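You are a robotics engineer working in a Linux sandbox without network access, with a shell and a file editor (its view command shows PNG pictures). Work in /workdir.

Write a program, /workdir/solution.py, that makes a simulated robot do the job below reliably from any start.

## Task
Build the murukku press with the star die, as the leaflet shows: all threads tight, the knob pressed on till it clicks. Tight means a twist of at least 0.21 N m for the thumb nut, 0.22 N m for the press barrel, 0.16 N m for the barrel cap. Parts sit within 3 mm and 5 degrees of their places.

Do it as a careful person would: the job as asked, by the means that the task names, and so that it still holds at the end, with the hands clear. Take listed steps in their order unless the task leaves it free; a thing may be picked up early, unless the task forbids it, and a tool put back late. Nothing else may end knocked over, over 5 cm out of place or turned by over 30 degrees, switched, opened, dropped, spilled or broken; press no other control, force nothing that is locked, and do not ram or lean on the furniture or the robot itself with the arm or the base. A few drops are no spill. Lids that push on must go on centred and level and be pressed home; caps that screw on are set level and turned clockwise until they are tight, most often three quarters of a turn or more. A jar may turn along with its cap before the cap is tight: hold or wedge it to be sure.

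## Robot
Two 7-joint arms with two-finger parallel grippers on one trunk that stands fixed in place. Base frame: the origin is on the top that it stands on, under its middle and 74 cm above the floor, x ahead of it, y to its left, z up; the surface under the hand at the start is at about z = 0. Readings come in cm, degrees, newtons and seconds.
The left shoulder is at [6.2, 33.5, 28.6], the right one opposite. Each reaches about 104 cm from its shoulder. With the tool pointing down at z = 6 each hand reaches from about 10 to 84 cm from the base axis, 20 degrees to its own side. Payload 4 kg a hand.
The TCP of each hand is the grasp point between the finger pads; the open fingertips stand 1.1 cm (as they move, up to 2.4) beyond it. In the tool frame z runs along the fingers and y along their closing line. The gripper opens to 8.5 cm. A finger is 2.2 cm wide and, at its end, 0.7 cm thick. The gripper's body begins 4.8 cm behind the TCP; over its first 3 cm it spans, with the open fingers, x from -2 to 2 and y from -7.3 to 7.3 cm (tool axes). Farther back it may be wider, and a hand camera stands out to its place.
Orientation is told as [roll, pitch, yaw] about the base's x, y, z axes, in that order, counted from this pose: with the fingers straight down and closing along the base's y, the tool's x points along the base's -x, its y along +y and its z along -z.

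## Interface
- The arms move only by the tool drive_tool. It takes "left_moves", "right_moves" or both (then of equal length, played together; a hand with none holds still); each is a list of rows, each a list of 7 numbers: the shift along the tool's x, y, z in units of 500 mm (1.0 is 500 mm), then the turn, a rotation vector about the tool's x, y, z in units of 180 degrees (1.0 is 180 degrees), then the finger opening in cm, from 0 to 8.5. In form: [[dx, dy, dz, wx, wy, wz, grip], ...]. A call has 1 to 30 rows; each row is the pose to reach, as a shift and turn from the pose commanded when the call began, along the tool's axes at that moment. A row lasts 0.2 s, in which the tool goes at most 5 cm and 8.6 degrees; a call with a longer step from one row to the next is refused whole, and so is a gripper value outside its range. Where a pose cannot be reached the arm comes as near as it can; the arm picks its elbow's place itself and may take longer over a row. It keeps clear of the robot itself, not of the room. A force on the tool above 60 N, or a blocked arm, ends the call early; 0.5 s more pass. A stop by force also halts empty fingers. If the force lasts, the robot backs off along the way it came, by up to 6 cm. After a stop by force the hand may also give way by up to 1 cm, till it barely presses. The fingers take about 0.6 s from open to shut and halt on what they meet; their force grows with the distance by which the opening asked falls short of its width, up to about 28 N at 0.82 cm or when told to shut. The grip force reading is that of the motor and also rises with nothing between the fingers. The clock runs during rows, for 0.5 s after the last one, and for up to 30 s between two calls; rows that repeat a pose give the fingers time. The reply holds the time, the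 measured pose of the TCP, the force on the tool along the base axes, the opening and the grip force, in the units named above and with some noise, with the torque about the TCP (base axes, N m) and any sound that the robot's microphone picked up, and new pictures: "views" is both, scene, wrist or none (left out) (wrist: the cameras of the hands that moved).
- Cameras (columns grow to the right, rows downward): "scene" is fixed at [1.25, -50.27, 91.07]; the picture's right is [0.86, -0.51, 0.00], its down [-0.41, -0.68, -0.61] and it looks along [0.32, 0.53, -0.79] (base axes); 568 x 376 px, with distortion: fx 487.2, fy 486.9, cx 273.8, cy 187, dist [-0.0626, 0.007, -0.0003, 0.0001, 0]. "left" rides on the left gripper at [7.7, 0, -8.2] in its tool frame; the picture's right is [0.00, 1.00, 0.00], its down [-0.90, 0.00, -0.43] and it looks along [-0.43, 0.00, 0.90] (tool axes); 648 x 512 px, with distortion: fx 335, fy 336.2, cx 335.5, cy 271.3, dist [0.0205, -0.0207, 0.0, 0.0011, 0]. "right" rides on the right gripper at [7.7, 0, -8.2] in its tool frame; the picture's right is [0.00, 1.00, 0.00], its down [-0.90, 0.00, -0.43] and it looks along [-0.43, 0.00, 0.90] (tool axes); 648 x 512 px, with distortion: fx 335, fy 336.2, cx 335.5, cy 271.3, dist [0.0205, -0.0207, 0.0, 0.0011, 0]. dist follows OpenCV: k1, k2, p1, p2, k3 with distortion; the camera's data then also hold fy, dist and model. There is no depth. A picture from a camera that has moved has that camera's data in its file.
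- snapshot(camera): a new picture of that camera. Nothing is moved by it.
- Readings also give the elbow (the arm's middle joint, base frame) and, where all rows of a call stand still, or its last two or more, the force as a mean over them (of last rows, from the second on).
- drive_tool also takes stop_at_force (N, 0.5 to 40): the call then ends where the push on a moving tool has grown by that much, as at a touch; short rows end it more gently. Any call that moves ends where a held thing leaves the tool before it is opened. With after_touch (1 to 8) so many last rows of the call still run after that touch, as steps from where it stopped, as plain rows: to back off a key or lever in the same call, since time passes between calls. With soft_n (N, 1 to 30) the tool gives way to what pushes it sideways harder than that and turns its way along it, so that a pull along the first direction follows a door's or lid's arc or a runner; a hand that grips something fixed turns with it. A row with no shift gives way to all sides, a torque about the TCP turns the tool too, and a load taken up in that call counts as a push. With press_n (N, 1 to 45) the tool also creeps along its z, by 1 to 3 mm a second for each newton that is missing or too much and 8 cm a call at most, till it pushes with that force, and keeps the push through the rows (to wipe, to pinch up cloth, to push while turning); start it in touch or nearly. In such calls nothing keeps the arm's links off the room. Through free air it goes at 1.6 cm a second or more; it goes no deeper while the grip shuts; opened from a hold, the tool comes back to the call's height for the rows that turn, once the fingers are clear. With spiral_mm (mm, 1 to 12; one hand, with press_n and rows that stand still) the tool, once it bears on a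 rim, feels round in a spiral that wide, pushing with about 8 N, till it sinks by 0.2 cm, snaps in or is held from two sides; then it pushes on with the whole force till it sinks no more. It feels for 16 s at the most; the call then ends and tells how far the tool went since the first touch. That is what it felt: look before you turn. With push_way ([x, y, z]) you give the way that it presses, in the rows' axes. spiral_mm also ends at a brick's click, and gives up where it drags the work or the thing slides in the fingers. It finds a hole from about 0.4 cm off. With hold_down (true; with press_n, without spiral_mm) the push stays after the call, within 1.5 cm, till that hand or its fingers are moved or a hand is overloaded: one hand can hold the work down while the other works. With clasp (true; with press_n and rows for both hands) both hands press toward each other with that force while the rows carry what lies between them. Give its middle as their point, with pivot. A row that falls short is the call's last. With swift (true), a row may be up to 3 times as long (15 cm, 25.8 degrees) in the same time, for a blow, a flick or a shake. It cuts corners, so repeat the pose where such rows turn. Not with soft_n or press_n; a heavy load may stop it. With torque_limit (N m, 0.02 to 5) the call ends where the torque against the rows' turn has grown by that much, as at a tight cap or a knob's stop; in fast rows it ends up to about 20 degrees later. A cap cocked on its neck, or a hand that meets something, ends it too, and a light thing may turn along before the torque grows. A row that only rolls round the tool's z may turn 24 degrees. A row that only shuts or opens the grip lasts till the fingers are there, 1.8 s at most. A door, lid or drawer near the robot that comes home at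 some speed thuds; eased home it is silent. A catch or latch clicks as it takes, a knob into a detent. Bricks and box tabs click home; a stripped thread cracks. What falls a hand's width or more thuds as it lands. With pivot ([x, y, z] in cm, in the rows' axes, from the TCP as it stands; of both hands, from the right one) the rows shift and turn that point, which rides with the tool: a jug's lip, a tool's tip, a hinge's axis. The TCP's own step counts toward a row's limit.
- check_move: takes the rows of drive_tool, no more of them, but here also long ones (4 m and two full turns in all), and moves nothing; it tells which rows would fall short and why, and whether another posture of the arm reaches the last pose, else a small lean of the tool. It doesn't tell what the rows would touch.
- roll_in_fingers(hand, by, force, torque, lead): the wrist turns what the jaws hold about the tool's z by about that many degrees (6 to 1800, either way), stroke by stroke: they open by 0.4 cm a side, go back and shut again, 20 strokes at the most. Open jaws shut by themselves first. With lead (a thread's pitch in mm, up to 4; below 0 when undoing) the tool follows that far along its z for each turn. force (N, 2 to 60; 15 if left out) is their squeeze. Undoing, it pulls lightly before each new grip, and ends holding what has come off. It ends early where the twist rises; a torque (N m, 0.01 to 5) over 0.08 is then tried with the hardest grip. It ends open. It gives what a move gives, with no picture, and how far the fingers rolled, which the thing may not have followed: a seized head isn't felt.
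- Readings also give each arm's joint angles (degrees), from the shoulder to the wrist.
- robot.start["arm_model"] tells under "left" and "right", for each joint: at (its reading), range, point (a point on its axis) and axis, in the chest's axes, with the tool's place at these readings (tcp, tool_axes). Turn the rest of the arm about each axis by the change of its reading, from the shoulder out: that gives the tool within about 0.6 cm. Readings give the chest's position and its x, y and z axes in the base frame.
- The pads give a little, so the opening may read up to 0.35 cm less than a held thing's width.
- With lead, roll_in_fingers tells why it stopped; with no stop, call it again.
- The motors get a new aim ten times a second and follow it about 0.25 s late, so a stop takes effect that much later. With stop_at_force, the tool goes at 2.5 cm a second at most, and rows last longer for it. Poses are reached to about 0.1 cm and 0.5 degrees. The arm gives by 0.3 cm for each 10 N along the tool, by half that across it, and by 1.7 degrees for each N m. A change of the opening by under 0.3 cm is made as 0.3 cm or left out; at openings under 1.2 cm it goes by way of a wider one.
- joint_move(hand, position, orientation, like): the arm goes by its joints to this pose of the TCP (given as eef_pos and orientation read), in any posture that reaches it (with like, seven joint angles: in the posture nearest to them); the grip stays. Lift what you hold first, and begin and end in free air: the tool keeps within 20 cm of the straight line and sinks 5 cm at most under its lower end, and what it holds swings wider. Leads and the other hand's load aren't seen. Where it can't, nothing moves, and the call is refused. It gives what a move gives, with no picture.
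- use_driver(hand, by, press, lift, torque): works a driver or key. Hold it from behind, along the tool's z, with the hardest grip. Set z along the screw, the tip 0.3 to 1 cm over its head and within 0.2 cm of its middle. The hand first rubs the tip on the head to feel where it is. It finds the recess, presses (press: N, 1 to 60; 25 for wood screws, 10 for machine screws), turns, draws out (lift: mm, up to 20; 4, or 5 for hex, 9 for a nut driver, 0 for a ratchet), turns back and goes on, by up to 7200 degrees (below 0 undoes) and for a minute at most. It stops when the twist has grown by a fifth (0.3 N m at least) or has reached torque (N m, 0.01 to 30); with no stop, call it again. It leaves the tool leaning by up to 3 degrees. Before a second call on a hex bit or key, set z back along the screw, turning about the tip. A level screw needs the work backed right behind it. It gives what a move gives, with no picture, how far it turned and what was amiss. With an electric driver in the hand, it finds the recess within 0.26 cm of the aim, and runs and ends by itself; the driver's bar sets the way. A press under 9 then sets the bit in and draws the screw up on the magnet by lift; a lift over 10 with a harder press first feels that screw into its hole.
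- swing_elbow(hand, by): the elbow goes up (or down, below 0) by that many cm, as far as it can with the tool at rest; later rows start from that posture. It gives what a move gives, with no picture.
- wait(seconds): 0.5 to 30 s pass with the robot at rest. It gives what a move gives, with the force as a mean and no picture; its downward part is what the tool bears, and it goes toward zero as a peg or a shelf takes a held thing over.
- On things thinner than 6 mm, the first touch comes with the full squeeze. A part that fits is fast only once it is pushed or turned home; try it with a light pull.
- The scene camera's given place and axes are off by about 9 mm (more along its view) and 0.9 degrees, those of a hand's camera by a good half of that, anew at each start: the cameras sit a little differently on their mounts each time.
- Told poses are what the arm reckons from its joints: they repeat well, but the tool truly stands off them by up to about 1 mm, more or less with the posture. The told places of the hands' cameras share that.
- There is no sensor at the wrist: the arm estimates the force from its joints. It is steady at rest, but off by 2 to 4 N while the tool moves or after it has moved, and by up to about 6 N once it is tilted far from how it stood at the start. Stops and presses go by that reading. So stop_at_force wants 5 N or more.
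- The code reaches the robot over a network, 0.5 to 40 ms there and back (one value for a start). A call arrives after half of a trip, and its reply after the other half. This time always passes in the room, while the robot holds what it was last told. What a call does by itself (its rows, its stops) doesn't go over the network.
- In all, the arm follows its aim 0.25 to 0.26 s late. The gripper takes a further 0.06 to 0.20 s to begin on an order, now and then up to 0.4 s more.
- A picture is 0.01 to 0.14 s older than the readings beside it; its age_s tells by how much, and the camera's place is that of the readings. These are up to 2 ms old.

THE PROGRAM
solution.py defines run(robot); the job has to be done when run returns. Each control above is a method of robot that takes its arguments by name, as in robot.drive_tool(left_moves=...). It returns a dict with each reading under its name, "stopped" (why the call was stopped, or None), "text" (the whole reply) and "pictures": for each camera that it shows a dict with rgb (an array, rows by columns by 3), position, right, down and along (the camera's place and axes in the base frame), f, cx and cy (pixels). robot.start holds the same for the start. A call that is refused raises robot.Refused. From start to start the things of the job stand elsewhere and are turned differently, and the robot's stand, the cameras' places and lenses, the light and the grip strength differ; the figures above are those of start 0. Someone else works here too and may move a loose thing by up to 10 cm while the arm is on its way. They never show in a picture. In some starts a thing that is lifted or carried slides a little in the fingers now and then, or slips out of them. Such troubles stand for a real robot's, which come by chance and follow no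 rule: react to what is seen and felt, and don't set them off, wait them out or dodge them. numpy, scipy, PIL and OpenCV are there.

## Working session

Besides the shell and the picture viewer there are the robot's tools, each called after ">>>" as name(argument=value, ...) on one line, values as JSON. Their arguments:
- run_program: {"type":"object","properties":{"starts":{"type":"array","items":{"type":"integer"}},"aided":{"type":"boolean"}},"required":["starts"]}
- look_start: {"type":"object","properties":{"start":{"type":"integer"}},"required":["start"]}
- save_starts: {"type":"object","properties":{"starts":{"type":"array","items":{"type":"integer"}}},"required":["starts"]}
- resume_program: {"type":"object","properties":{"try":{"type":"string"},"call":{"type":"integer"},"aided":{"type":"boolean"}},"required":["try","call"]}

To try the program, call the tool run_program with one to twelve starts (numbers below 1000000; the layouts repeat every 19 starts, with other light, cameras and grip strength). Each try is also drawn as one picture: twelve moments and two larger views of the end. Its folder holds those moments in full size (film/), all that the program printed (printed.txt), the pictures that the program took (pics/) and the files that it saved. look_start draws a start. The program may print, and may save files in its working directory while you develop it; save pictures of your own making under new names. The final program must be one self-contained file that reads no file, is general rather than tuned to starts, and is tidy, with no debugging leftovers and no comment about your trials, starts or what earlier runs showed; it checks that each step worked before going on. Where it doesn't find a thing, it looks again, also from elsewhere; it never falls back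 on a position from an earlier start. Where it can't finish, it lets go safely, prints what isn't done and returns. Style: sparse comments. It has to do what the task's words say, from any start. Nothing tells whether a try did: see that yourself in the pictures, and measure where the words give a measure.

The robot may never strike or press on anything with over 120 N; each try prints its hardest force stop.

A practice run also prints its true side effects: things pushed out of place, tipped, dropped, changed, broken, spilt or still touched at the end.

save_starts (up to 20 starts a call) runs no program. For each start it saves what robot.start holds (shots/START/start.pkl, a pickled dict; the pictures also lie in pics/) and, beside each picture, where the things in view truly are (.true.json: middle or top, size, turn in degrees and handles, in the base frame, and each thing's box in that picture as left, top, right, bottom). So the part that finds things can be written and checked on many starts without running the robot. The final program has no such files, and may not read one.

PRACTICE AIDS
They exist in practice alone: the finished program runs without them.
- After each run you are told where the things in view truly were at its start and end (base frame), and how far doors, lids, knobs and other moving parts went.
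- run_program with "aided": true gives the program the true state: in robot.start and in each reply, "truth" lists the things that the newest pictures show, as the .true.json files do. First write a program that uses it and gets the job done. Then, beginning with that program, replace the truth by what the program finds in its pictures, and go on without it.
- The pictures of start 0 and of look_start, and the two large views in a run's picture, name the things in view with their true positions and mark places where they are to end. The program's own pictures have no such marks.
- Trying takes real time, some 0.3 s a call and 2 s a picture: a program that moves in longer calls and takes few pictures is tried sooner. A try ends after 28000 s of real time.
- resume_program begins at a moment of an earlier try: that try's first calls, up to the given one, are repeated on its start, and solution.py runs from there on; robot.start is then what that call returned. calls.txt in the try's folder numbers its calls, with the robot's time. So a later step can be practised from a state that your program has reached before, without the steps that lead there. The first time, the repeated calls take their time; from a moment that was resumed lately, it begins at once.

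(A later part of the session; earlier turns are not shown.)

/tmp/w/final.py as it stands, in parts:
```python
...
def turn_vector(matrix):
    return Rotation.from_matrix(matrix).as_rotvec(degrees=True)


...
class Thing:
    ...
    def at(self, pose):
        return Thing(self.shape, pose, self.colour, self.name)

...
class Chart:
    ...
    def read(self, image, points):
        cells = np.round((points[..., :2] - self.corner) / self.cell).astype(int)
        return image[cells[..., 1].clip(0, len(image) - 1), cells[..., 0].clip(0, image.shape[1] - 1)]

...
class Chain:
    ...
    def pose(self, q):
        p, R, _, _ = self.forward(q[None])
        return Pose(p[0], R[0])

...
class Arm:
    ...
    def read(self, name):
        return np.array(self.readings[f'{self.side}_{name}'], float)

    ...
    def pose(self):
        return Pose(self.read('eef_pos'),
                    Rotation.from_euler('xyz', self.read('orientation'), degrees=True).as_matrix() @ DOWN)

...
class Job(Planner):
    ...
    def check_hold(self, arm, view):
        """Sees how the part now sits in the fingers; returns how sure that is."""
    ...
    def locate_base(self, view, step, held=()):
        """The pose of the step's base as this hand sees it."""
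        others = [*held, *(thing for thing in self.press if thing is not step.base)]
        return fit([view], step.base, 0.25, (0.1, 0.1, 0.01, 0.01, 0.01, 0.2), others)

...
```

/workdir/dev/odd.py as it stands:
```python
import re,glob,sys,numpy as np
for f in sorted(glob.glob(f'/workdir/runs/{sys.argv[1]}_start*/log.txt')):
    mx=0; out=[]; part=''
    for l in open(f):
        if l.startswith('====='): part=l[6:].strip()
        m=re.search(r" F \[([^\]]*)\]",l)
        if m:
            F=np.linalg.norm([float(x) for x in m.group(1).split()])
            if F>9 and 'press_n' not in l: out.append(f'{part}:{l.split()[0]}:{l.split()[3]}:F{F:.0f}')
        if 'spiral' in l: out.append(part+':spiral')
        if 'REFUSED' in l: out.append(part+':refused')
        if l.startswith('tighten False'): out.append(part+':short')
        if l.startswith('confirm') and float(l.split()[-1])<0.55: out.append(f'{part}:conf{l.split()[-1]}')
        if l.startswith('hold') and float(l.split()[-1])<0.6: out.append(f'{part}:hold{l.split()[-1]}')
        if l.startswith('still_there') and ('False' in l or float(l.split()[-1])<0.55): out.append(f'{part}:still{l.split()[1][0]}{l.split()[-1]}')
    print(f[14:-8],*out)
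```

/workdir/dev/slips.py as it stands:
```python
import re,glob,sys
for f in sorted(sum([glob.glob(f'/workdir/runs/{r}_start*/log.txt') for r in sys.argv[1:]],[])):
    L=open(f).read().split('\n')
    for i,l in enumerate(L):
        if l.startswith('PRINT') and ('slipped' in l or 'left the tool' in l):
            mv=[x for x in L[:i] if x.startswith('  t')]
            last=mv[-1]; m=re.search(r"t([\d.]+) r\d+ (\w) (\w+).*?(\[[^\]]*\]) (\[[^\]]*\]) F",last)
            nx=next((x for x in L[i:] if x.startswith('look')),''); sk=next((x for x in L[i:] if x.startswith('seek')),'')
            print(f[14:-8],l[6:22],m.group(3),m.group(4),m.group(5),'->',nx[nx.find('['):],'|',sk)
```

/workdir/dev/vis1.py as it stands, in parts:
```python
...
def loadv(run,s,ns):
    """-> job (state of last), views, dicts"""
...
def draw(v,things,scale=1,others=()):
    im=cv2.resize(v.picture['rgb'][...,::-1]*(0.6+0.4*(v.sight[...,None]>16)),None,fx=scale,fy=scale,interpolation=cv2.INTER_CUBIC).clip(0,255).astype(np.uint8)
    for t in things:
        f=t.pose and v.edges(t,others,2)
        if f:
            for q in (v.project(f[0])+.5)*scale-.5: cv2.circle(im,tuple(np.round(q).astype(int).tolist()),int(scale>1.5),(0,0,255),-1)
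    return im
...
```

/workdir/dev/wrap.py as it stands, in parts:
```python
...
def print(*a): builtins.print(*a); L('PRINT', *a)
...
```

>>> run_program(starts=[68,69,70,71,72,73,74,75,76,77,78,79], aided=true)

```text
start 68: the program ran to its end; ended at 1369 s after 396 calls; force stops 0; side effects: none; picture: runs/024_start68/film.png
truly, at the start (base frame, cm): press yoke middle [23.3, 18.3, 1.1], turned 126.0 degrees; star die middle [49.0, 14.3, 2.9], turned -56.0 degrees; plunger middle [54.1, -8.5, 6.1], turned 180.0 degrees; thumb nut middle [46.9, 0.6, 0.8], turned 175.0 degrees; thumb nut middle [22.8, -10.6, 0.8], turned 85.0 degrees; press barrel middle [43.7, -39.1, 2.4], turned 35.0 degrees; barrel cap middle [27.2, -19.9, 1.1], turned 77.0 degrees; plunger knob middle [43.3, -30.4, 2.0], turned -170.0 degrees; noodle die middle [44.5, 20.9, 2.9], turned -56.0 degrees; die rest middle [46.8, 17.6, 1.3], turned -56.0 degrees; press leaflet middle [68.7, -1.9, 13.3], turned -87.0 degrees
truly, at the end (base frame, cm): press yoke middle [39.0, -10.0, 7.3], turned 90.0 degrees; plunger middle [39.0, -10.0, 13.7], turned 179.0 degrees; thumb nut middle [39.0, -17.0, 8.1], turned 168.0 degrees; thumb nut middle [39.0, -3.0, 8.1], turned -135.0 degrees; press barrel middle [39.0, -10.0, 11.3], turned 17.0 degrees; barrel cap middle [39.0, -10.0, 15.2], turned 92.0 degrees; plunger knob middle [39.0, -10.0, 20.4], turned -94.0 degrees
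cap: stopped (left hand): the held thing left the tool; the commanded pose is now the measured one
cap: stopped (left hand): the held thing left the tool; the commanded pose is now the measured one
knob: stopped (right hand): the held thing left the tool; the commanded pose is now the measured one
The press is built.

start 69: the program ran to its end; ended at 1786 s after 521 calls; force stops 0; side effects: none; picture: runs/024_start69/film.png
truly, at the start (base frame, cm): press yoke middle [26.1, 13.6, 1.1], turned -135.0 degrees; star die middle [52.0, 3.0, 2.9], turned -106.0 degrees; plunger middle [25.2, -23.4, 6.1], turned -32.0 degrees; thumb nut middle [45.7, -22.6, 0.8], turned 110.0 degrees; thumb nut middle [47.0, -4.9, 0.8], turned 155.0 degrees; press barrel middle [52.8, -13.2, 2.4], turned 28.0 degrees; barrel cap middle [15.6, -24.3, 1.1], turned -56.0 degrees; plunger knob middle [28.4, -6.8, 2.0], turned -25.0 degrees; murukku tray middle [55.0, -60.0, 1.1], turned -2.0 degrees; noodle die middle [54.2, 10.7, 2.9], turned -106.0 degrees; die rest middle [53.1, 6.9, 1.3], turned -106.0 degrees; press leaflet middle [69.8, -20.7, 13.3], turned -91.0 degrees
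truly, at the end (base frame, cm): press yoke middle [39.0, -10.0, 7.3], turned -90.0 degrees; plunger middle [39.1, -10.0, 13.7], turned 124.0 degrees; thumb nut middle [39.0, -3.0, 8.1], turned 158.0 degrees; thumb nut middle [39.0, -17.0, 8.1], turned -179.0 degrees; press barrel middle [39.0, -10.0, 11.3], turned -133.0 degrees; barrel cap middle [39.0, -10.0, 15.2], turned -81.0 degrees; plunger knob middle [39.1, -10.0, 20.4], turned 4.0 degrees
yoke: it does not come off
yoke: it slipped from the fingers
yoke: stopped (left hand): the held thing left the tool; the commanded pose is now the measured one
yoke: it slipped from the fingers
yoke: stopped (left hand): the held thing left the tool; the commanded pose is now the measured one
plunger: stopped (left hand): the held thing left the tool; the commanded pose is now the measured one
The press is built.

start 70: the program ran to its end; ended at 1691 s after 434 calls; force stops 0; side effects: none; picture: runs/024_start70/film.png
truly, at the start (base frame, cm): press yoke middle [49.3, -4.8, 1.1], turned -97.0 degrees; star die middle [54.8, 10.2, 2.9], turned -88.0 degrees; plunger middle [25.0, -12.4, 6.1], turned 91.0 degrees; thumb nut middle [49.3, -26.9, 0.8], turned -130.0 degrees; thumb nut middle [37.5, 22.6, 0.8], turned 74.0 degrees; press barrel middle [45.9, -40.9, 2.4], turned -94.0 degrees; barrel cap middle [59.8, -35.4, 1.1], turned 7.0 degrees; plunger knob middle [36.4, -34.0, 2.0], turned 46.0 degrees; noodle die middle [54.5, 18.2, 2.9], turned -88.0 degrees; die rest middle [54.7, 14.2, 1.3], turned -88.0 degrees; press leaflet middle [69.5, -7.7, 13.3], turned -91.0 degrees; dough basin middle [55.0, 40.0, 4.1], turned -90.0 degrees
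truly, at the end (base frame, cm): press yoke middle [39.0, -10.1, 7.3], turned -90.0 degrees; plunger middle [39.0, -10.1, 13.7], turned 122.0 degrees; thumb nut middle [39.0, -3.0, 8.1], turned -54.0 degrees; thumb nut middle [39.0, -17.0, 8.1], turned -49.0 degrees; press barrel middle [39.0, -10.1, 11.3], turned 38.0 degrees; barrel cap middle [39.0, -10.1, 15.2], turned 68.0 degrees; plunger knob middle [39.0, -10.1, 20.4], turned 106.0 degrees
cap: it meets no thread
The press is built.

start 71: the program ran to its end; ended at 1112 s after 285 calls; force stops 0; side effects: none; picture: runs/024_start71/film.png
truly, at the start (base frame, cm): press yoke middle [23.9, 14.5, 1.1], turned -90.0 degrees; star die middle [49.2, 15.6, 2.9], turned -67.0 degrees; plunger middle [43.4, -29.3, 6.1], turned 5.0 degrees; thumb nut middle [36.3, 6.8, 0.8], turned 79.0 degrees; thumb nut middle [25.1, -0.5, 0.8], turned -166.0 degrees; press barrel middle [53.7, -7.1, 2.4], turned -58.0 degrees; barrel cap middle [53.4, -22.2, 1.1], turned 58.0 degrees; plunger knob middle [56.8, -36.8, 2.0], turned -149.0 degrees; murukku tray middle [55.0, -60.0, 1.1], turned -2.0 degrees; press leaflet middle [69.9, -9.6, 13.3], turned -91.0 degrees; noodle die middle [46.1, 23.0, 2.9], turned -67.0 degrees; die rest middle [47.7, 19.3, 1.3], turned -67.0 degrees
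truly, at the end (base frame, cm): press yoke middle [39.0, -10.0, 7.3], turned -90.0 degrees; star die middle [39.0, -9.9, 7.3], turned -69.0 degrees; plunger middle [39.0, -10.0, 13.7], turned 33.0 degrees; thumb nut middle [39.0, -3.0, 8.1], turned -174.0 degrees; thumb nut middle [39.0, -17.0, 8.1], turned -108.0 degrees; press barrel middle [39.0, -10.0, 11.3], turned 178.0 degrees; barrel cap middle [39.0, -10.0, 15.2], turned 148.0 degrees; plunger knob middle [39.0, -10.0, 20.4], turned -89.0 degrees
The press is built.

start 72: the program ran to its end; ended at 1122 s after 312 calls; force stops 0; side effects: none; picture: runs/024_start72/film.png
truly, at the start (base frame, cm): press yoke middle [40.6, 12.6, 1.1], turned 161.0 degrees; star die middle [59.2, -14.5, 2.9], turned 178.0 degrees; plunger middle [16.2, 20.2, 6.1], turned -75.0 degrees; thumb nut middle [35.2, -14.5, 0.8], turned 86.0 degrees; thumb nut middle [54.2, 13.5, 0.8], turned 163.0 degrees; press barrel middle [22.3, 0.2, 2.4], turned 73.0 degrees; barrel cap middle [9.2, -22.4, 1.1], turned 16.0 degrees; plunger knob middle [25.0, -16.7, 2.0], turned 164.0 degrees; press leaflet middle [35.4, -35.0, 13.3], turned -180.0 degrees
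truly, at the end (base frame, cm): press yoke middle [35.0, -3.9, 7.3], turned 180.0 degrees; plunger middle [35.0, -3.9, 13.7], turned -135.0 degrees; thumb nut middle [28.0, -4.0, 8.1], turned 50.0 degrees; thumb nut middle [42.0, -4.0, 8.1], turned 152.0 degrees; press barrel middle [35.0, -3.9, 11.3], turned -137.0 degrees; barrel cap middle [35.0, -3.9, 15.2], turned 164.0 degrees; plunger knob middle [35.0, -3.9, 20.4], turned -167.0 degrees; press leaflet middle [35.4, -35.0, 13.3], turned -180.0 degrees
The press is built.

start 73: the program ran to its end; ended at 1136 s after 303 calls; force stops 0; side effects: none; picture: runs/024_start73/film.png
truly, at the start (base frame, cm): press yoke middle [4.8, 13.6, 1.1], turned 141.0 degrees; star die middle [38.5, 30.0, 2.9], turned -90.0 degrees; plunger middle [23.0, -14.3, 6.1], turned -135.0 degrees; thumb nut middle [38.3, 11.3, 0.8], turned -44.0 degrees; thumb nut middle [20.2, 27.5, 0.8], turned 45.0 degrees; press barrel middle [12.7, -2.1, 2.4], turned -167.0 degrees; barrel cap middle [34.9, -6.9, 1.1], turned -64.0 degrees; plunger knob middle [44.6, -18.8, 2.0], turned 131.0 degrees; press leaflet middle [54.1, 11.7, 13.3], turned -90.0 degrees; noodle die middle [38.5, 38.0, 2.9], turned -90.0 degrees; die rest middle [38.5, 34.0, 1.3], turned -90.0 degrees; dough basin middle [40.0, 60.0, 4.1], turned -90.0 degrees; murukku tray middle [40.0, -40.0, 1.1], turned -2.0 degrees
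truly, at the end (base frame, cm): press yoke middle [24.0, 10.0, 7.3], turned 90.0 degrees; plunger middle [24.1, 10.0, 13.7], turned -157.0 degrees; thumb nut middle [24.0, 3.0, 8.1], turned -47.0 degrees; thumb nut middle [24.0, 17.0, 8.1], turned 94.0 degrees; press barrel middle [24.0, 10.0, 11.3], turned -129.0 degrees; barrel cap middle [24.0, 10.0, 15.2], turned 119.0 degrees; plunger knob middle [24.1, 10.0, 20.4], turned 161.0 degrees
The press is built.

start 74: the program ran to its end; ended at 1648 s after 457 calls; force stops 0; side effects: none; picture: runs/024_start74/film.png
truly, at the start (base frame, cm): press yoke middle [5.1, 14.4, 1.1], turned -86.0 degrees; star die middle [29.0, 24.6, 2.9], turned -109.0 degrees; plunger middle [35.6, -19.9, 6.1], turned 70.0 degrees; thumb nut middle [35.3, 2.7, 0.8], turned -152.0 degrees; thumb nut middle [12.9, 22.3, 0.8], turned -36.0 degrees; press barrel middle [33.3, -10.3, 2.4], turned -176.0 degrees; barrel cap middle [8.7, -15.3, 1.1], turned 147.0 degrees; press leaflet middle [53.9, 5.9, 13.3], turned -90.0 degrees; noodle die middle [31.6, 32.1, 2.9], turned -109.0 degrees; die rest middle [30.3, 28.3, 1.3], turned -109.0 degrees; murukku tray middle [40.0, -45.0, 1.1], turned -2.0 degrees
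truly, at the end (base frame, cm): press yoke middle [24.0, 5.0, 7.3], turned -90.0 degrees; plunger middle [24.0, 5.0, 13.7], turned 101.0 degrees; thumb nut middle [24.0, 12.0, 8.1], turned -44.0 degrees; thumb nut middle [24.0, -2.0, 8.1], turned -100.0 degrees; press barrel middle [24.0, 5.0, 11.3], turned -38.0 degrees; barrel cap middle [24.0, 5.0, 15.2], turned 66.0 degrees; plunger knob middle [24.0, 5.0, 20.4], turned 29.0 degrees
thumb nut: stopped (right hand): the held thing left the tool; the commanded pose is now the measured one
cap: it meets no thread
The press is built.

start 75: the program ran to its end; ended at 1803 s after 489 calls; force stops 0; side effects: none; picture: runs/024_start75/film.png
truly, at the start (base frame, cm): press yoke middle [63.1, -3.1, 1.1], turned -176.0 degrees; star die middle [59.7, -16.1, 2.9], turned -174.0 degrees; plunger middle [24.4, -15.3, 6.1], turned -108.0 degrees; thumb nut middle [19.6, 6.1, 0.8], turned 50.0 degrees; thumb nut middle [47.1, 18.1, 0.8], turned 84.0 degrees; press barrel middle [2.1, -11.7, 2.4], turned 116.0 degrees; barrel cap middle [38.8, -18.4, 1.1], turned 26.0 degrees; plunger knob middle [13.5, -17.2, 2.0], turned -70.0 degrees; press leaflet middle [34.6, -35.0, 13.3], turned 180.0 degrees; die rest middle [63.7, -15.7, 1.3], turned -174.0 degrees; noodle die middle [67.7, -15.3, 2.9], turned -174.0 degrees
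truly, at the end (base frame, cm): press yoke middle [35.0, -4.0, 7.3], turned -180.0 degrees; plunger middle [35.0, -4.1, 13.7], turned -103.0 degrees; thumb nut middle [28.0, -4.0, 8.1], turned 123.0 degrees; thumb nut middle [42.0, -4.0, 8.1], turned 117.0 degrees; press barrel middle [35.0, -4.0, 11.3], turned -61.0 degrees; barrel cap middle [35.0, -4.0, 15.2], turned -124.0 degrees; plunger knob middle [35.0, -4.1, 20.4], turned -66.0 degrees; press leaflet middle [34.6, -35.0, 13.3], turned 180.0 degrees
thumb nut: stopped (left hand): the held thing left the tool; the commanded pose is now the measured one
thumb nut: stopped (left hand): the held thing left the tool; the commanded pose is now the measured one
cap: it meets no thread
The press is built.

start 76: the program ran to its end; ended at 2131 s after 616 calls; force stops 0; side effects: none; picture: runs/024_start76/film.png
truly, at the start (base frame, cm): press yoke middle [30.5, 21.7, 1.1], turned -46.0 degrees; star die middle [53.9, 9.8, 2.9], turned -90.0 degrees; plunger middle [58.6, -43.1, 6.1], turned 67.0 degrees; thumb nut middle [43.5, 16.9, 0.8], turned 69.0 degrees; thumb nut middle [50.5, -2.3, 0.8], turned 18.0 degrees; press barrel middle [53.4, -14.7, 2.4], turned -88.0 degrees; barrel cap middle [29.7, -15.1, 1.1], turned 81.0 degrees; plunger knob middle [41.5, -38.1, 2.0], turned 154.0 degrees; noodle die middle [53.9, 17.8, 2.9], turned -90.0 degrees; die rest middle [53.9, 13.8, 1.3], turned -90.0 degrees; press leaflet middle [68.4, -10.9, 13.3], turned -91.0 degrees; murukku tray middle [55.0, -60.0, 1.1], turned -2.0 degrees
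truly, at the end (base frame, cm): press yoke middle [39.0, -10.0, 7.3], turned -90.0 degrees; plunger middle [39.0, -10.1, 13.7], turned 38.0 degrees; thumb nut middle [39.0, -3.0, 8.1], turned -21.0 degrees; thumb nut middle [39.0, -17.0, 8.1], turned -57.0 degrees; press barrel middle [39.0, -10.0, 11.3], turned -126.0 degrees; barrel cap middle [39.0, -10.0, 15.2], turned -158.0 degrees; plunger knob middle [39.0, -10.1, 20.4], turned 156.0 degrees
thumb nut: stopped (left hand): the held thing left the tool; the commanded pose is now the measured one
thumb nut: it slipped from the fingers
thumb nut: stopped (left hand): the held thing left the tool; the commanded pose is now the measured one
star die: it slipped from the fingers
cap: stopped (right hand): the held thing left the tool; the commanded pose is now the measured one
cap: it meets no thread
barrel: it meets no thread
The press is built.

start 77: the program ran to its end; ended at 1764 s after 512 calls; force stops 0; side effects: none; picture: runs/024_start77/film.png
truly, at the start (base frame, cm): press yoke middle [18.7, 40.5, 1.1], turned -62.0 degrees; star die middle [41.9, 34.2, 2.9], turned -71.0 degrees; plunger middle [25.6, -7.6, 6.1], turned -121.0 degrees; thumb nut middle [19.1, 19.7, 0.8], turned -56.0 degrees; thumb nut middle [39.6, 24.9, 0.8], turned 108.0 degrees; press barrel middle [39.0, 14.7, 2.4], turned 140.0 degrees; barrel cap middle [44.3, -0.6, 1.1], turned 52.0 degrees; plunger knob middle [16.7, 3.3, 2.0], turned 117.0 degrees; noodle die middle [39.3, 41.7, 2.9], turned -71.0 degrees; die rest middle [40.6, 38.0, 1.3], turned -71.0 degrees; press leaflet middle [60.0, 28.1, 13.3], turned -90.0 degrees; dough basin middle [45.0, 70.0, 4.1], turned -90.0 degrees
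truly, at the end (base frame, cm): press yoke middle [29.0, 20.0, 7.3], turned -90.0 degrees; plunger middle [29.0, 20.0, 13.7], turned 169.0 degrees; thumb nut middle [29.0, 27.0, 8.1], turned -92.0 degrees; thumb nut middle [29.0, 13.0, 8.1], turned 79.0 degrees; press barrel middle [29.0, 20.0, 11.3], turned 42.0 degrees; barrel cap middle [29.0, 20.0, 15.2], turned -72.0 degrees; plunger knob middle [29.0, 20.0, 20.4], turned 56.0 degrees
thumb nut: stopped (right hand): the held thing left the tool; the commanded pose is now the measured one
cap: it meets no thread
The press is built.

start 78: the program ran to its end; ended at 1653 s after 524 calls; force stops 0; side effects: none; picture: runs/024_start78/film.png
truly, at the start (base frame, cm): press yoke middle [39.0, 42.1, 1.1], turned 29.0 degrees; star die middle [53.5, 40.0, 2.9], turned -90.0 degrees; plunger middle [25.6, 4.1, 6.1], turned 61.0 degrees; thumb nut middle [53.3, 27.1, 0.8], turned 117.0 degrees; thumb nut middle [25.7, 52.6, 0.8], turned -50.0 degrees; press barrel middle [48.1, 12.7, 2.4], turned 170.0 degrees; barrel cap middle [43.7, -2.4, 1.1], turned 39.0 degrees; plunger knob middle [25.4, 22.8, 2.0], turned -122.0 degrees; noodle die middle [53.5, 48.0, 2.9], turned -90.0 degrees; dough basin middle [55.0, 70.0, 4.1], turned -90.0 degrees; die rest middle [53.5, 44.0, 1.3], turned -90.0 degrees; press leaflet middle [69.1, 23.2, 13.3], turned -91.0 degrees
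truly, at the end (base frame, cm): press yoke middle [39.0, 20.0, 7.3], turned -90.0 degrees; plunger middle [39.0, 20.1, 13.7], turned 1.0 degrees; thumb nut middle [39.0, 13.0, 8.1], turned -70.0 degrees; thumb nut middle [39.0, 27.0, 8.1], turned -32.0 degrees; press barrel middle [39.0, 20.0, 11.3], turned -162.0 degrees; barrel cap middle [39.0, 20.0, 15.2], turned 73.0 degrees; plunger knob middle [39.0, 20.1, 20.4], turned -176.0 degrees
thumb nut: stopped (left hand): the held thing left the tool; the commanded pose is now the measured one
star die: it slipped from the fingers
star die: stopped (left hand): the held thing left the tool; the commanded pose is now the measured one
knob: stopped (right hand): the held thing left the tool; the commanded pose is now the measured one
knob: stopped (left hand): the held thing left the tool; the commanded pose is now the measured one
The press is built.

start 79: the program ran to its end; ended at 1077 s after 285 calls; force stops 0; side effects: none; picture: runs/024_start79/film.png
truly, at the start (base frame, cm): press yoke middle [23.8, 12.9, 1.1], turned -177.0 degrees; star die middle [53.6, 7.9, 2.9], turned -79.0 degrees; plunger middle [49.8, -8.9, 6.1], turned -117.0 degrees; thumb nut middle [52.7, -2.3, 0.8], turned 142.0 degrees; thumb nut middle [39.4, 15.9, 0.8], turned 85.0 degrees; press barrel middle [41.0, -27.6, 2.4], turned 28.0 degrees; barrel cap middle [24.2, -6.6, 1.1], turned -76.0 degrees; plunger knob middle [47.2, -38.9, 2.0], turned 59.0 degrees; noodle die middle [52.1, 15.7, 2.9], turned -79.0 degrees; die rest middle [52.8, 11.8, 1.3], turned -79.0 degrees; press leaflet middle [68.5, -16.8, 13.3], turned -90.0 degrees
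truly, at the end (base frame, cm): press yoke middle [39.0, -10.1, 7.3], turned 90.0 degrees; plunger middle [39.0, -10.1, 13.7], turned -119.0 degrees; thumb nut middle [39.0, -3.0, 8.1], turned 166.0 degrees; thumb nut middle [39.0, -17.0, 8.1], turned 105.0 degrees; press barrel middle [39.0, -10.1, 11.3], turned -101.0 degrees; barrel cap middle [39.0, -10.1, 15.2], turned -18.0 degrees; plunger knob middle [39.0, -10.1, 20.4], turned 118.0 degrees
The press is built.
```

```bash
cd /workdir; python3 dev/odd.py 024; python3 dev/slips.py 024 | cut -c1-220; grep -v "joint " runs/024_start69/log.txt | cut -c1-240 | sed -n 13,110p
```

```text
024_start68 barrel:stillFNone barrel:refused
024_start69 yoke:stillF0.74 yoke:spiral yoke:t324.1:drive:F33 yoke:t478.8:drive:F33 yoke:stillFNone yoke:stillFNone plunger:refused
024_start70 barrel:t1288.4:joint:F10 barrel:t1290.3:joint:F11 barrel:t1291.3:joint:F12 barrel:t1317.8:drive:F9
024_start71
024_start72
024_start73 barrel:refused
024_start74
024_start75 thumb nut:stillF0.68
024_start76 thumb nut:stillF0.71 thumb nut:stillF0.86 thumb nut:stillF0.74 barrel:refused barrel:refused barrel:stillT0.51
024_start77 barrel:refused cap:stillF0.77
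024_start78 thumb nut:stillF0.89 thumb nut:refused cap:stillFNone knob:stillT0.42
024_start79
024_start68 cap: stopped (le joint [ 28.11 -19.09   5.7 ] [  0.2  -0.2 139.2] -> [([28.0, -19.1, 1.1], 0)] | seek True [ 27.95 -19.09   1.07] 0 0.88
024_start68 cap: stopped (le joint [ 28.2  -18.88   5.7 ] [  0.   -0.1 129.8] -> [([28.1, -18.7, 1.1], 0)] | seek True [ 28.08 -18.68   1.07] 0 0.9
024_start68 knob: stopped (r joint [ 42.63 -26.89   7.47] [  0.1  -0.2 -88.6] -> [([43.0, -28.1, 2.0], 0)] | seek True [ 43.   -28.18   1.99] 0 0.97
024_start69 yoke: it slipped drive [ 38.37 -10.54  13.44] [-0.7 -9.9 78.8] -> [([38.7, -10.2, 8.6], 10)] | seek True [ 38.62 -10.24   8.64] 10 0.83
024_start69 yoke: stopped (l joint [ 38.84 -10.19  13.18] [  0.4   4.2 -89.5] -> [([38.4, -10.2, 8.7], 11)] | seek True [ 38.25 -10.28   8.69] 10 0.84
024_start69 yoke: it slipped drive [ 38.13 -10.45  13.32] [ -2. -10.  80.] -> [([38.6, -10.2, 8.6], 10)] | seek True [ 38.52 -10.23   8.7 ] 10 0.84
024_start69 yoke: stopped (l joint [ 38.97 -10.2   13.31] [-0.2 -0.2 89.6] -> [([37.5, -10.2, 6.2], 10)] | seek True [ 37.38 -10.45   5.03] 169 0.77
024_start69 plunger: stopped joint [ 38.99 -10.    28.37] [ 0.   0.2 59.9] -> [([24.5, -16.9, 1.3], 99)] | seek True [ 24.29 -16.87   1.29] 99 0.75
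024_start74 thumb nut: stopp joint [34.18 12.42 11.07] [   0.2    0.7 -104.8] -> [([34.2, 12.4, 0.8], 0), ([24.0, -2.0, 8.1], 0)] | seek True [34.06 12.44  0.8 ] 0 0.92
024_start75 thumb nut: stopp joint [44.47  5.67  9.71] [   0.3    0.  -164.8] -> [([19.6, 6.1, 0.8], 0), ([44.3, 5.7, 0.8], 0)] | seek True [44.34  5.71  0.8 ] 0 0.9
024_start75 thumb nut: stopp joint [44.36  5.69 13.12] [  0.    0.  149.9] -> [([19.6, 6.1, 0.8], 0), ([46.3, 2.8, 0.8], 180)] | seek True [46.41  2.73  0.8 ] 0 0.91
024_start76 thumb nut: stopp joint [50.46 -2.28  6.25] [-0.2  0.  15.5] -> [] | seek True [49.    1.38  0.8 ] 0 0.89
024_start76 thumb nut: it sl drive [48.96  1.36  6.24] [  0.1   0.1 177.8] -> [([39.0, -3.0, 8.1], 0), ([48.9, 1.3, 0.8], 180)] | seek True [48.91  1.4   0.8 ] 0 0.92
024_start76 thumb nut: stopp joint [22.98  6.44  7.46] [ 58.6 -10.  117.5] -> [([39.0, -3.0, 8.1], 0), ([14.6, 3.6, 0.8], 180)] | seek True [14.64  3.68  0.8 ] 0 0.89
024_start76 star die: it sli drive [53.9   9.8   8.16] [  0.2   0.2 147.9] -> [([49.3, 3.5, 0.3], 0)] | seek True [49.3   3.58  0.26] 0 0.89
024_start76 cap: stopped (ri joint [ 27.33 -16.41   5.73] [ -0.1  -0.1 -63.7] -> [([27.6, -16.1, 1.1], 0)] | seek True [ 27.65 -16.02   1.08] 0 0.83
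024_start77 thumb nut: stopp joint [18.99 19.69  6.34] [  0.1   0.  145. ] -> [([18.9, 19.7, 0.8], 0), ([29.0, 13.0, 8.1], 0)] | seek True [18.91 19.67  0.8 ] 0 0.91
024_start78 thumb nut: stopp joint [46.09 20.02 14.08] [ -0.1   0.1 150.2] -> [([46.2, 18.8, 0.8], 180), ([25.7, 52.6, 0.8], 0)] | seek True [46.19 18.79  0.8 ] 0 0.88
024_start78 star die: it sli drive [53.51 40.02  8.21] [-0.3  0.  98.6] -> [([53.5, 39.9, 2.9], 0)] | seek True [53.5  39.99  2.86] 0 0.88
024_start78 star die: stoppe joint [50.73 26.5   8.27] [   0.1   -0.1 -111.6] -> [([51.8, 30.0, 0.3], 0)] | seek True [51.74 30.02  0.26] 0 0.96
024_start78 knob: stopped (r joint [28.31 22.3   7.59] [  0.    0.  126.9] -> [([30.6, 19.9, 2.1], 90)] | seek True [30.52 19.88  1.79] 79 0.72
024_start78 knob: stopped (l joint [40.33  5.68  7.19] [ 33.7 -10.5 162.8] -> [([45.4, 2.9, 2.0], 180)] | seek True [45.36  2.91  2.  ] 180 0.91
look 12 survey []
survey [ 38.94 -10.03   0.  ] [-0.  0. 90.] [] [52.96  6.9  -0.01] [-0.  0. 74.] [ 60.28 -20.4    0.2 ] [ -1. -61.  -1.]
===== yoke
look 13 fetch [([26.1, 13.6, 1.1], 0)]
still_there True [26.08 13.55  1.05] 0 0.76
  t157.1 r363 l drive  [26.06 13.57  8.3 ] [  -0.1    0.2 -164.3] F [ 1.3  0.4 -0.5] g 7.84 [ 43  21  -1 135   2  24 -61]  
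  t160.2 r365 l drive {'stop_at_force': 10} [26.05 13.55  2.24] [  -0.1    0.2 -164.3] F [0.5 0.6 0.2] g 7.84 [ 44  32   0 138   2  10 -61]  
look 14 pick [([26.6, 8.4, 1.1], 0)]
still_there False [26.63  8.4   1.02] 0 0.74
  t165.3 r377 l drive  [26.08 13.52 10.33] [   0.     0.2 -164.3] F [ 1.5 -0.7  1.2] g 7.84 [ 43  17  -1 133   1  29 -61]  
  t166.2 r378 l drive  [26.08 13.51 10.32] [   0.     0.2 -164.3] F [ 1.5 -0.8  1.3] g 8.51 [ 43  18  -1 133   1  29 -61]  
look 15 fetch [([26.6, 8.4, 1.1], 0)]
still_there True [26.57  8.38  1.02] 0 0.76
  t171.9 r385 l drive  [26.53  8.41  8.27] [   0.     0.2 -165.6] F [ 0.9 -0.5  0.1] g 7.84 [ 49  24  -1 128   1  28 -66]  
  t174.9 r387 l drive {'stop_at_force': 10} [26.52  8.45  2.17] [   0.     0.2 -165.6] F [2.5 1.5 1.4] g 7.84 [ 50  34   0 130   1  15 -66]  
look 16 pick [([26.6, 8.4, 1.1], 0)]
still_there True [26.59  8.41  1.02] 0 0.81
  t179.3 r394 l drive  [26.52  8.42  2.21] [   0.     0.  -165.6] F [-0.4  0.7  1.7] g 5.75 [ 50  34  -1 130   1  16 -66]  
  t180.4 r395 l drive  [26.58  8.4   5.76] [  -0.1   -0.1 -165.6] F [ 1.1 -1.2  1.2] g 5.75 [ 49  28  -1 129   1  23 -65]  
look 17 lower [([39.0, -10.0, 12.4], 0)]
hold yoke [-0.02 -0.01  0.  ] [ 0.2 -0.2 -0.2] 0.82
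  t190.2 r411 l drive  [ 38.91 -10.11  11.78] [   0.3    0.  -119.9] F [1.7 2.4 1.9] g 5.8 [  52   42    0   82    0   56 -113]  
  t191.7 r413 l drive {'stop_at_force': 7} [ 38.89 -10.1   11.79] [   0.2    0.  -119.9] F [0.8 2.6 2.2] g 5.73 [  52   42    0   82    0   56 -113] stopped in row 5 (left hand): the force on the tool changed by as much as was asked; the co
  t196.7 r420 l drive {'press_n': 10, 'spiral_mm': 3} [ 38.47 -10.3   10.54] [  -1.1    2.3 -120.5] F [ 1.4 -1.2  0.4] g 5.68 [  54   44    1   80    1   58 -114] stopped in row 4 (left hand): it sank and bears again, or is held from two si
  t198.1 r422 l drive {'stop_at_force': 20} [ 38.47 -10.34  10.49] [  -1.8    2.2 -119.8] F [ 4.  -2.2 -3.7] g 5.68 [  54   44    1   79    1   59 -114] stopped in row 4 (left hand): the force on the tool changed by as much as was asked; th
PRINT yoke: it does not come off
  t199.0 r423 l drive  [ 38.45 -10.32  10.61] [  -1.1    2.4 -120.5] F [ 1.2 -0.4  0.6] g 6.76 [  55   44    1   80    1   58 -114]  
  t200.7 r424 l drive  [ 38.46 -10.66  18.61] [  -1.     2.4 -120.5] F [0.8 1.1 0.9] g 6.76 [  55   39    2   74    1   70 -114]  
  t201.8 r425 l drive  [ 38.47 -10.66  18.59] [  -1.     2.4 -120.4] F [0.7 1.  0.9] g 8.51 [  55   39    2   74    1   70 -114]  
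===== yoke
look 18 peer [([38.5, -10.2, 8.7], 10)]
look 19 peer [([38.5, -10.2, 8.7], 10)]
look 20 peer [([38.5, -10.2, 8.7], 10)]
seek True [ 38.42 -10.25   8.64] 10 0.83
look 21 fetch [([38.5, -10.2, 8.7], 10)]
still_there True [ 38.43 -10.27   8.64] 10 0.84
  t249.4 r490 l drive  [ 38.13 -11.5   15.77] [-0.7 -9.9 79. ] F [0.8 0.9 0.4] g 7.84 [58 44 -1 69  8 74 40]  
  t252.5 r493 l drive {'stop_at_force': 10} [ 38.36 -10.44   9.8 ] [-0.7 -9.9 79.1] F [-0.1 -0.1 -0.5] g 7.84 [57 48 -1 75  9 65 39]  
look 22 pick [([38.5, -10.2, 8.7], 10)]
still_there True [ 38.42 -10.23   8.61] 10 0.84
  t258.6 r502 l drive  [ 38.35 -10.47   9.83] [-0.7 -9.9 79.1] F [-0.2 -0.1 -0.7] g 5.75 [57 48 -1 74  9 65 39]  
  t260.2 r504 l drive  [ 38.37 -10.54  13.44] [-0.7 -9.9 78.8] F [-0.3  0.  -0.6] g 3.2 [57 45 -1 72  9 70 40] stopped in row 3 (left hand): the held thing left the tool; the commanded pose is now the measured one 
PRINT yoke: it slipped from the fingers
  t263.5 r506 l drive  [ 38.37 -10.54  13.43] [-0.7 -9.9 78.8] F [-0.5 -0.3 -0.9] g 6.81 [57 45 -1 72  9 70 40]  
  t265.2 r507 l drive  [ 38.   -11.93  21.34] [-0.7 -9.9 78.7] F [0.4 0.  0.1] g 6.81 [58 42 -2 62  8 82 41]  
  t266.4 r508 l drive  [ 37.97 -11.85  21.28] [-0.7 -9.9 78.7] F [ 0.8 -0.7  0.2] g 8.49 [58 42 -2 62  8 82 41]  
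===== yoke
look 23 peer [([38.7, -10.2, 8.6], 10)]
look 24 peer [([38.7, -10.2, 8.6], 10)]
look 25 peer [([38.7, -10.2, 8.6], 10)]
seek True [ 38.62 -10.24   8.64] 10 0.83
look 26 fetch [([38.7, -10.2, 8.6], 10)]
still_there True [ 38.61 -10.21   8.63] 10 0.86
  t314.6 r573 l drive  [ 38.41 -11.42  15.77] [  1.8   9.9 -87.7] F [-1.2  1.3 -0.3] g 7.8 [  58   45    2   67    6   75 -151]  
  t317.7 r575 l drive {'stop_at_force': 10} [ 38.6  -10.39   9.83] [  1.8   9.9 -87.7] F [ 1.4 -0.3 -0.5] g 7.8 [  58   48    2   73    5   66 -151]  
look 27 pick [([38.7, -10.2, 8.6], 10)]
still_there True [ 38.64 -10.18   8.6 ] 10 0.8
  t322.9 r582 l drive  [ 38.59 -10.42   9.84] [  1.8   9.9 -87.7] F [ 1.4 -0.3 -0.3] g 5.8 [  58   48    2   73    5   66 -151]  
  t324.1 r584 l drive  [ 38.26 -10.37  10.39] [  0.8  10.9 -87.6] F [  5.  -11.4 -30.4] g 5.8 [  58   48    2   72    5   69 -151]  
PRINT yoke: stopped (left hand): the held thing left the tool; the commanded pose is now the measured one
  t328.7 r588 l drive  [ 38.77 -10.3   13.21] [  0.4   3.9 -89.5] F [2.3 0.8 0. ] g 6.83 [  55   43    1   77    2   64 -146]  
  t330.4 r589 l drive  [ 38.74 -10.87  21.2 ] [  0.4   3.9 -89.5] F [ 1.8 -0.2  0.6] g 6.83 [  55   39    1   69    2   76 -145]  
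  t331.6 r590 l drive  [ 38.74 -10.87  21.19] [  0.4   3.9 -89.5] F [ 2.  -0.3  0.6] g 8.51 [  55   39    1   69    2   76 -145]  
===== yoke
look 28 peer [([38.4, -10.2, 8.7], 11)]
look 29 peer [([38.4, -10.2, 8.7], 11)]
look 30 peer [([38.4, -10.2, 8.7], 11)]
seek True [ 38.25 -10.28   8.69] 10 0.84
look 31 fetch [([38.4, -10.2, 8.7], 11)]
still_there True [ 38.28 -10.28   8.67] 10 0.83
  t391.1 r675 l drive  [ 37.75 -11.48  15.81] [-2.  -9.8 80.1] F [0.7 0.9 0. ] g 7.84 [58 44 -1 70  9 72 38]  
  t394.0 r677 l drive {'stop_at_force': 10} [ 38.22 -10.46   9.89] [-2.  -9.8 80.2] F [-0.2 -0.4 -1.1] g 7.84 [57 47 -1 76 10 64 37]  
look 32 pick [([38.4, -10.2, 8.7], 11)]
still_there True [ 38.3  -10.24   8.64] 10 0.84
  t399.9 r685 l drive  [ 38.21 -10.49   9.9 ] [-2.  -9.8 80.2] F [-0.3 -0.8 -0.8] g 5.75 [57 47 -1 76 10 64 37]  
  t401.5 r687 l drive  [ 38.13 -10.45  13.32] [ -2. -10.  80.] F [ 1.7  0.  -1.4] g 0.0 [57 44 -2 74 10 68 38] stopped in row 3 (left hand): the held thing left the tool; the commanded pose is now the measured one 
PRINT yoke: it slipped from the fingers
  t404.8 r689 l drive  [ 38.13 -10.45  13.32] [ -2.1 -10.   80.1] F [ 1.7  0.4 -1. ] g 6.76 [57 44 -2 74 10 68 37]  
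  t406.6 r690 l drive  [ 37.57 -11.82  21.22] [ -2. -10.  80.] F [1.3 2.  0.4] g 6.76 [58 41 -2 64 10 81 38]  
  t407.7 r691 l drive  [ 37.63 -11.71  21.19] [ -2. -10.  80.] F [1.6 1.6 0.1] g 8.51 [58 41 -2 65 10 81 38]  
===== yoke
look 33 peer [([38.6, -10.2, 8.6], 10)]
look 34 peer [([38.6, -10.2, 8.6], 10)]
look 35 peer [([38.6, -10.2, 8.6], 10)]
seek True [ 38.52 -10.23   8.7 ] 10 0.84
look 36 fetch [([38.6, -10.2, 8.6], 10)]
still_there True [ 38.56 -10.3    8.68] 10 0.85
  t468.9 r766 l drive  [ 38.27 -11.51  15.81] [-2.4 -9.6 93. ] F [0.4 1.6 0.3] g 7.84 [57 45 -1 68  8 75 26]  
  t472.0 r768 l drive {'stop_at_force': 10} [ 38.54 -10.51   9.91] [-2.4 -9.7 93. ] F [0.6 0.3 0. ] g 7.84 [56 48 -2 73  9 66 26]  
look 37 pick [([38.6, -10.2, 8.6], 10)]
still_there True [ 38.56 -10.24   8.63] 10 0.83
  t477.6 r776 l drive  [ 38.53 -10.54   9.91] [-2.4 -9.6 93. ] F [1.  0.3 0.1] g 5.8 [56 48 -2 73  9 66 26]  
  t478.8 r778 l drive  [ 38.15 -10.45  10.36] [ -0.8 -10.5  92.9] F [  3.6 -13.5 -29.8] g 5.75 [56 48 -2 72  8 69 26]  
PRINT yoke: stopped (left hand): the held thing left the tool; the commanded pose is now the measured one
  t483.7 r781 l drive  [ 38.96 -10.19  13.38] [-0.3 -0.1 89.8] F [ 0.2 -0.3  1.3] g 6.88 [52 41 -1 80  1 59 36]  
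  t485.4 r782 l drive  [ 38.94 -10.19  21.43] [-0.3 -0.1 89.8] F [ 1.4  0.  -0.1] g 6.88 [52 36 -2 74  2 71 36]  
  t486.6 r783 l drive  [ 38.94 -10.19  21.42] [-0.3 -0.1 89.8] F [ 1.4  0.  -0.5] g 8.51 [52 36 -2 74  2 71 36]  
===== yoke
```

```bash
cd /workdir; export OMP_NUM_THREADS=1 OPENBLAS_NUM_THREADS=1; grep -c "" /dev/null; for r in 015 016 017 021 024; do python3 dev/odd.py $r | grep -o "^0[0-9_a-z]*\|[a-z]*:spiral" | tr '\n' ' ' | grep -o "0[0-9_a-z]* [a-z]*:spiral[ a-z:]*"; done; cat > /tmp/w/y.py <<'E'
exec(open('/workdir/dev/vis1.py').read())
j,vs,ds=loadv(24,69,[17]); v=vs[0]; arm=v.arm
print([t for t in ds[0]['truth'] if 'yoke' in t['name']])
print('eye',arm.eye)
s=j.check_hold(arm,v); y=j.yoke.at(v.tool@arm.hold)
base=j.locate_base(v,j.steps[0],[y])
print(s,y.pose.p,turn_vector(y.pose.R),base.p,turn_vector(base.R),j.stand.pose.p,turn_vector(j.stand.pose.R))
im=draw(v,[y,j.stand.at(base)],2,[y])
cv2.imwrite('/workdir/my/a.jpg',im)
E
python3 /tmp/w/y.py
```

```text
0
015_start39 nut:spiral nut:spiral 
016_start39 nut:spiral 
021_start67 nut:spiral 
024_start69 yoke:spiral 
[{'name': 'press yoke', 'centre': [39.0, -10.0, 12.4], 'size': [16.8, 5.8, 2.1], 'yaw': -90.0, 'tilt': 0, 'foot_top_z': [11.3, 13.5]}]
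eye [ 0.15 -0.02  1.09  0.4  -0.36 -0.24]
0.8214773655308663 [ 38.92 -10.05  11.31] [ 0.17  0.44 90.28] [ 38.92 -10.05   0.  ] [-0.    0.   90.14] [ 38.94 -10.03   0.  ] [-0.   0.  90.2]
```

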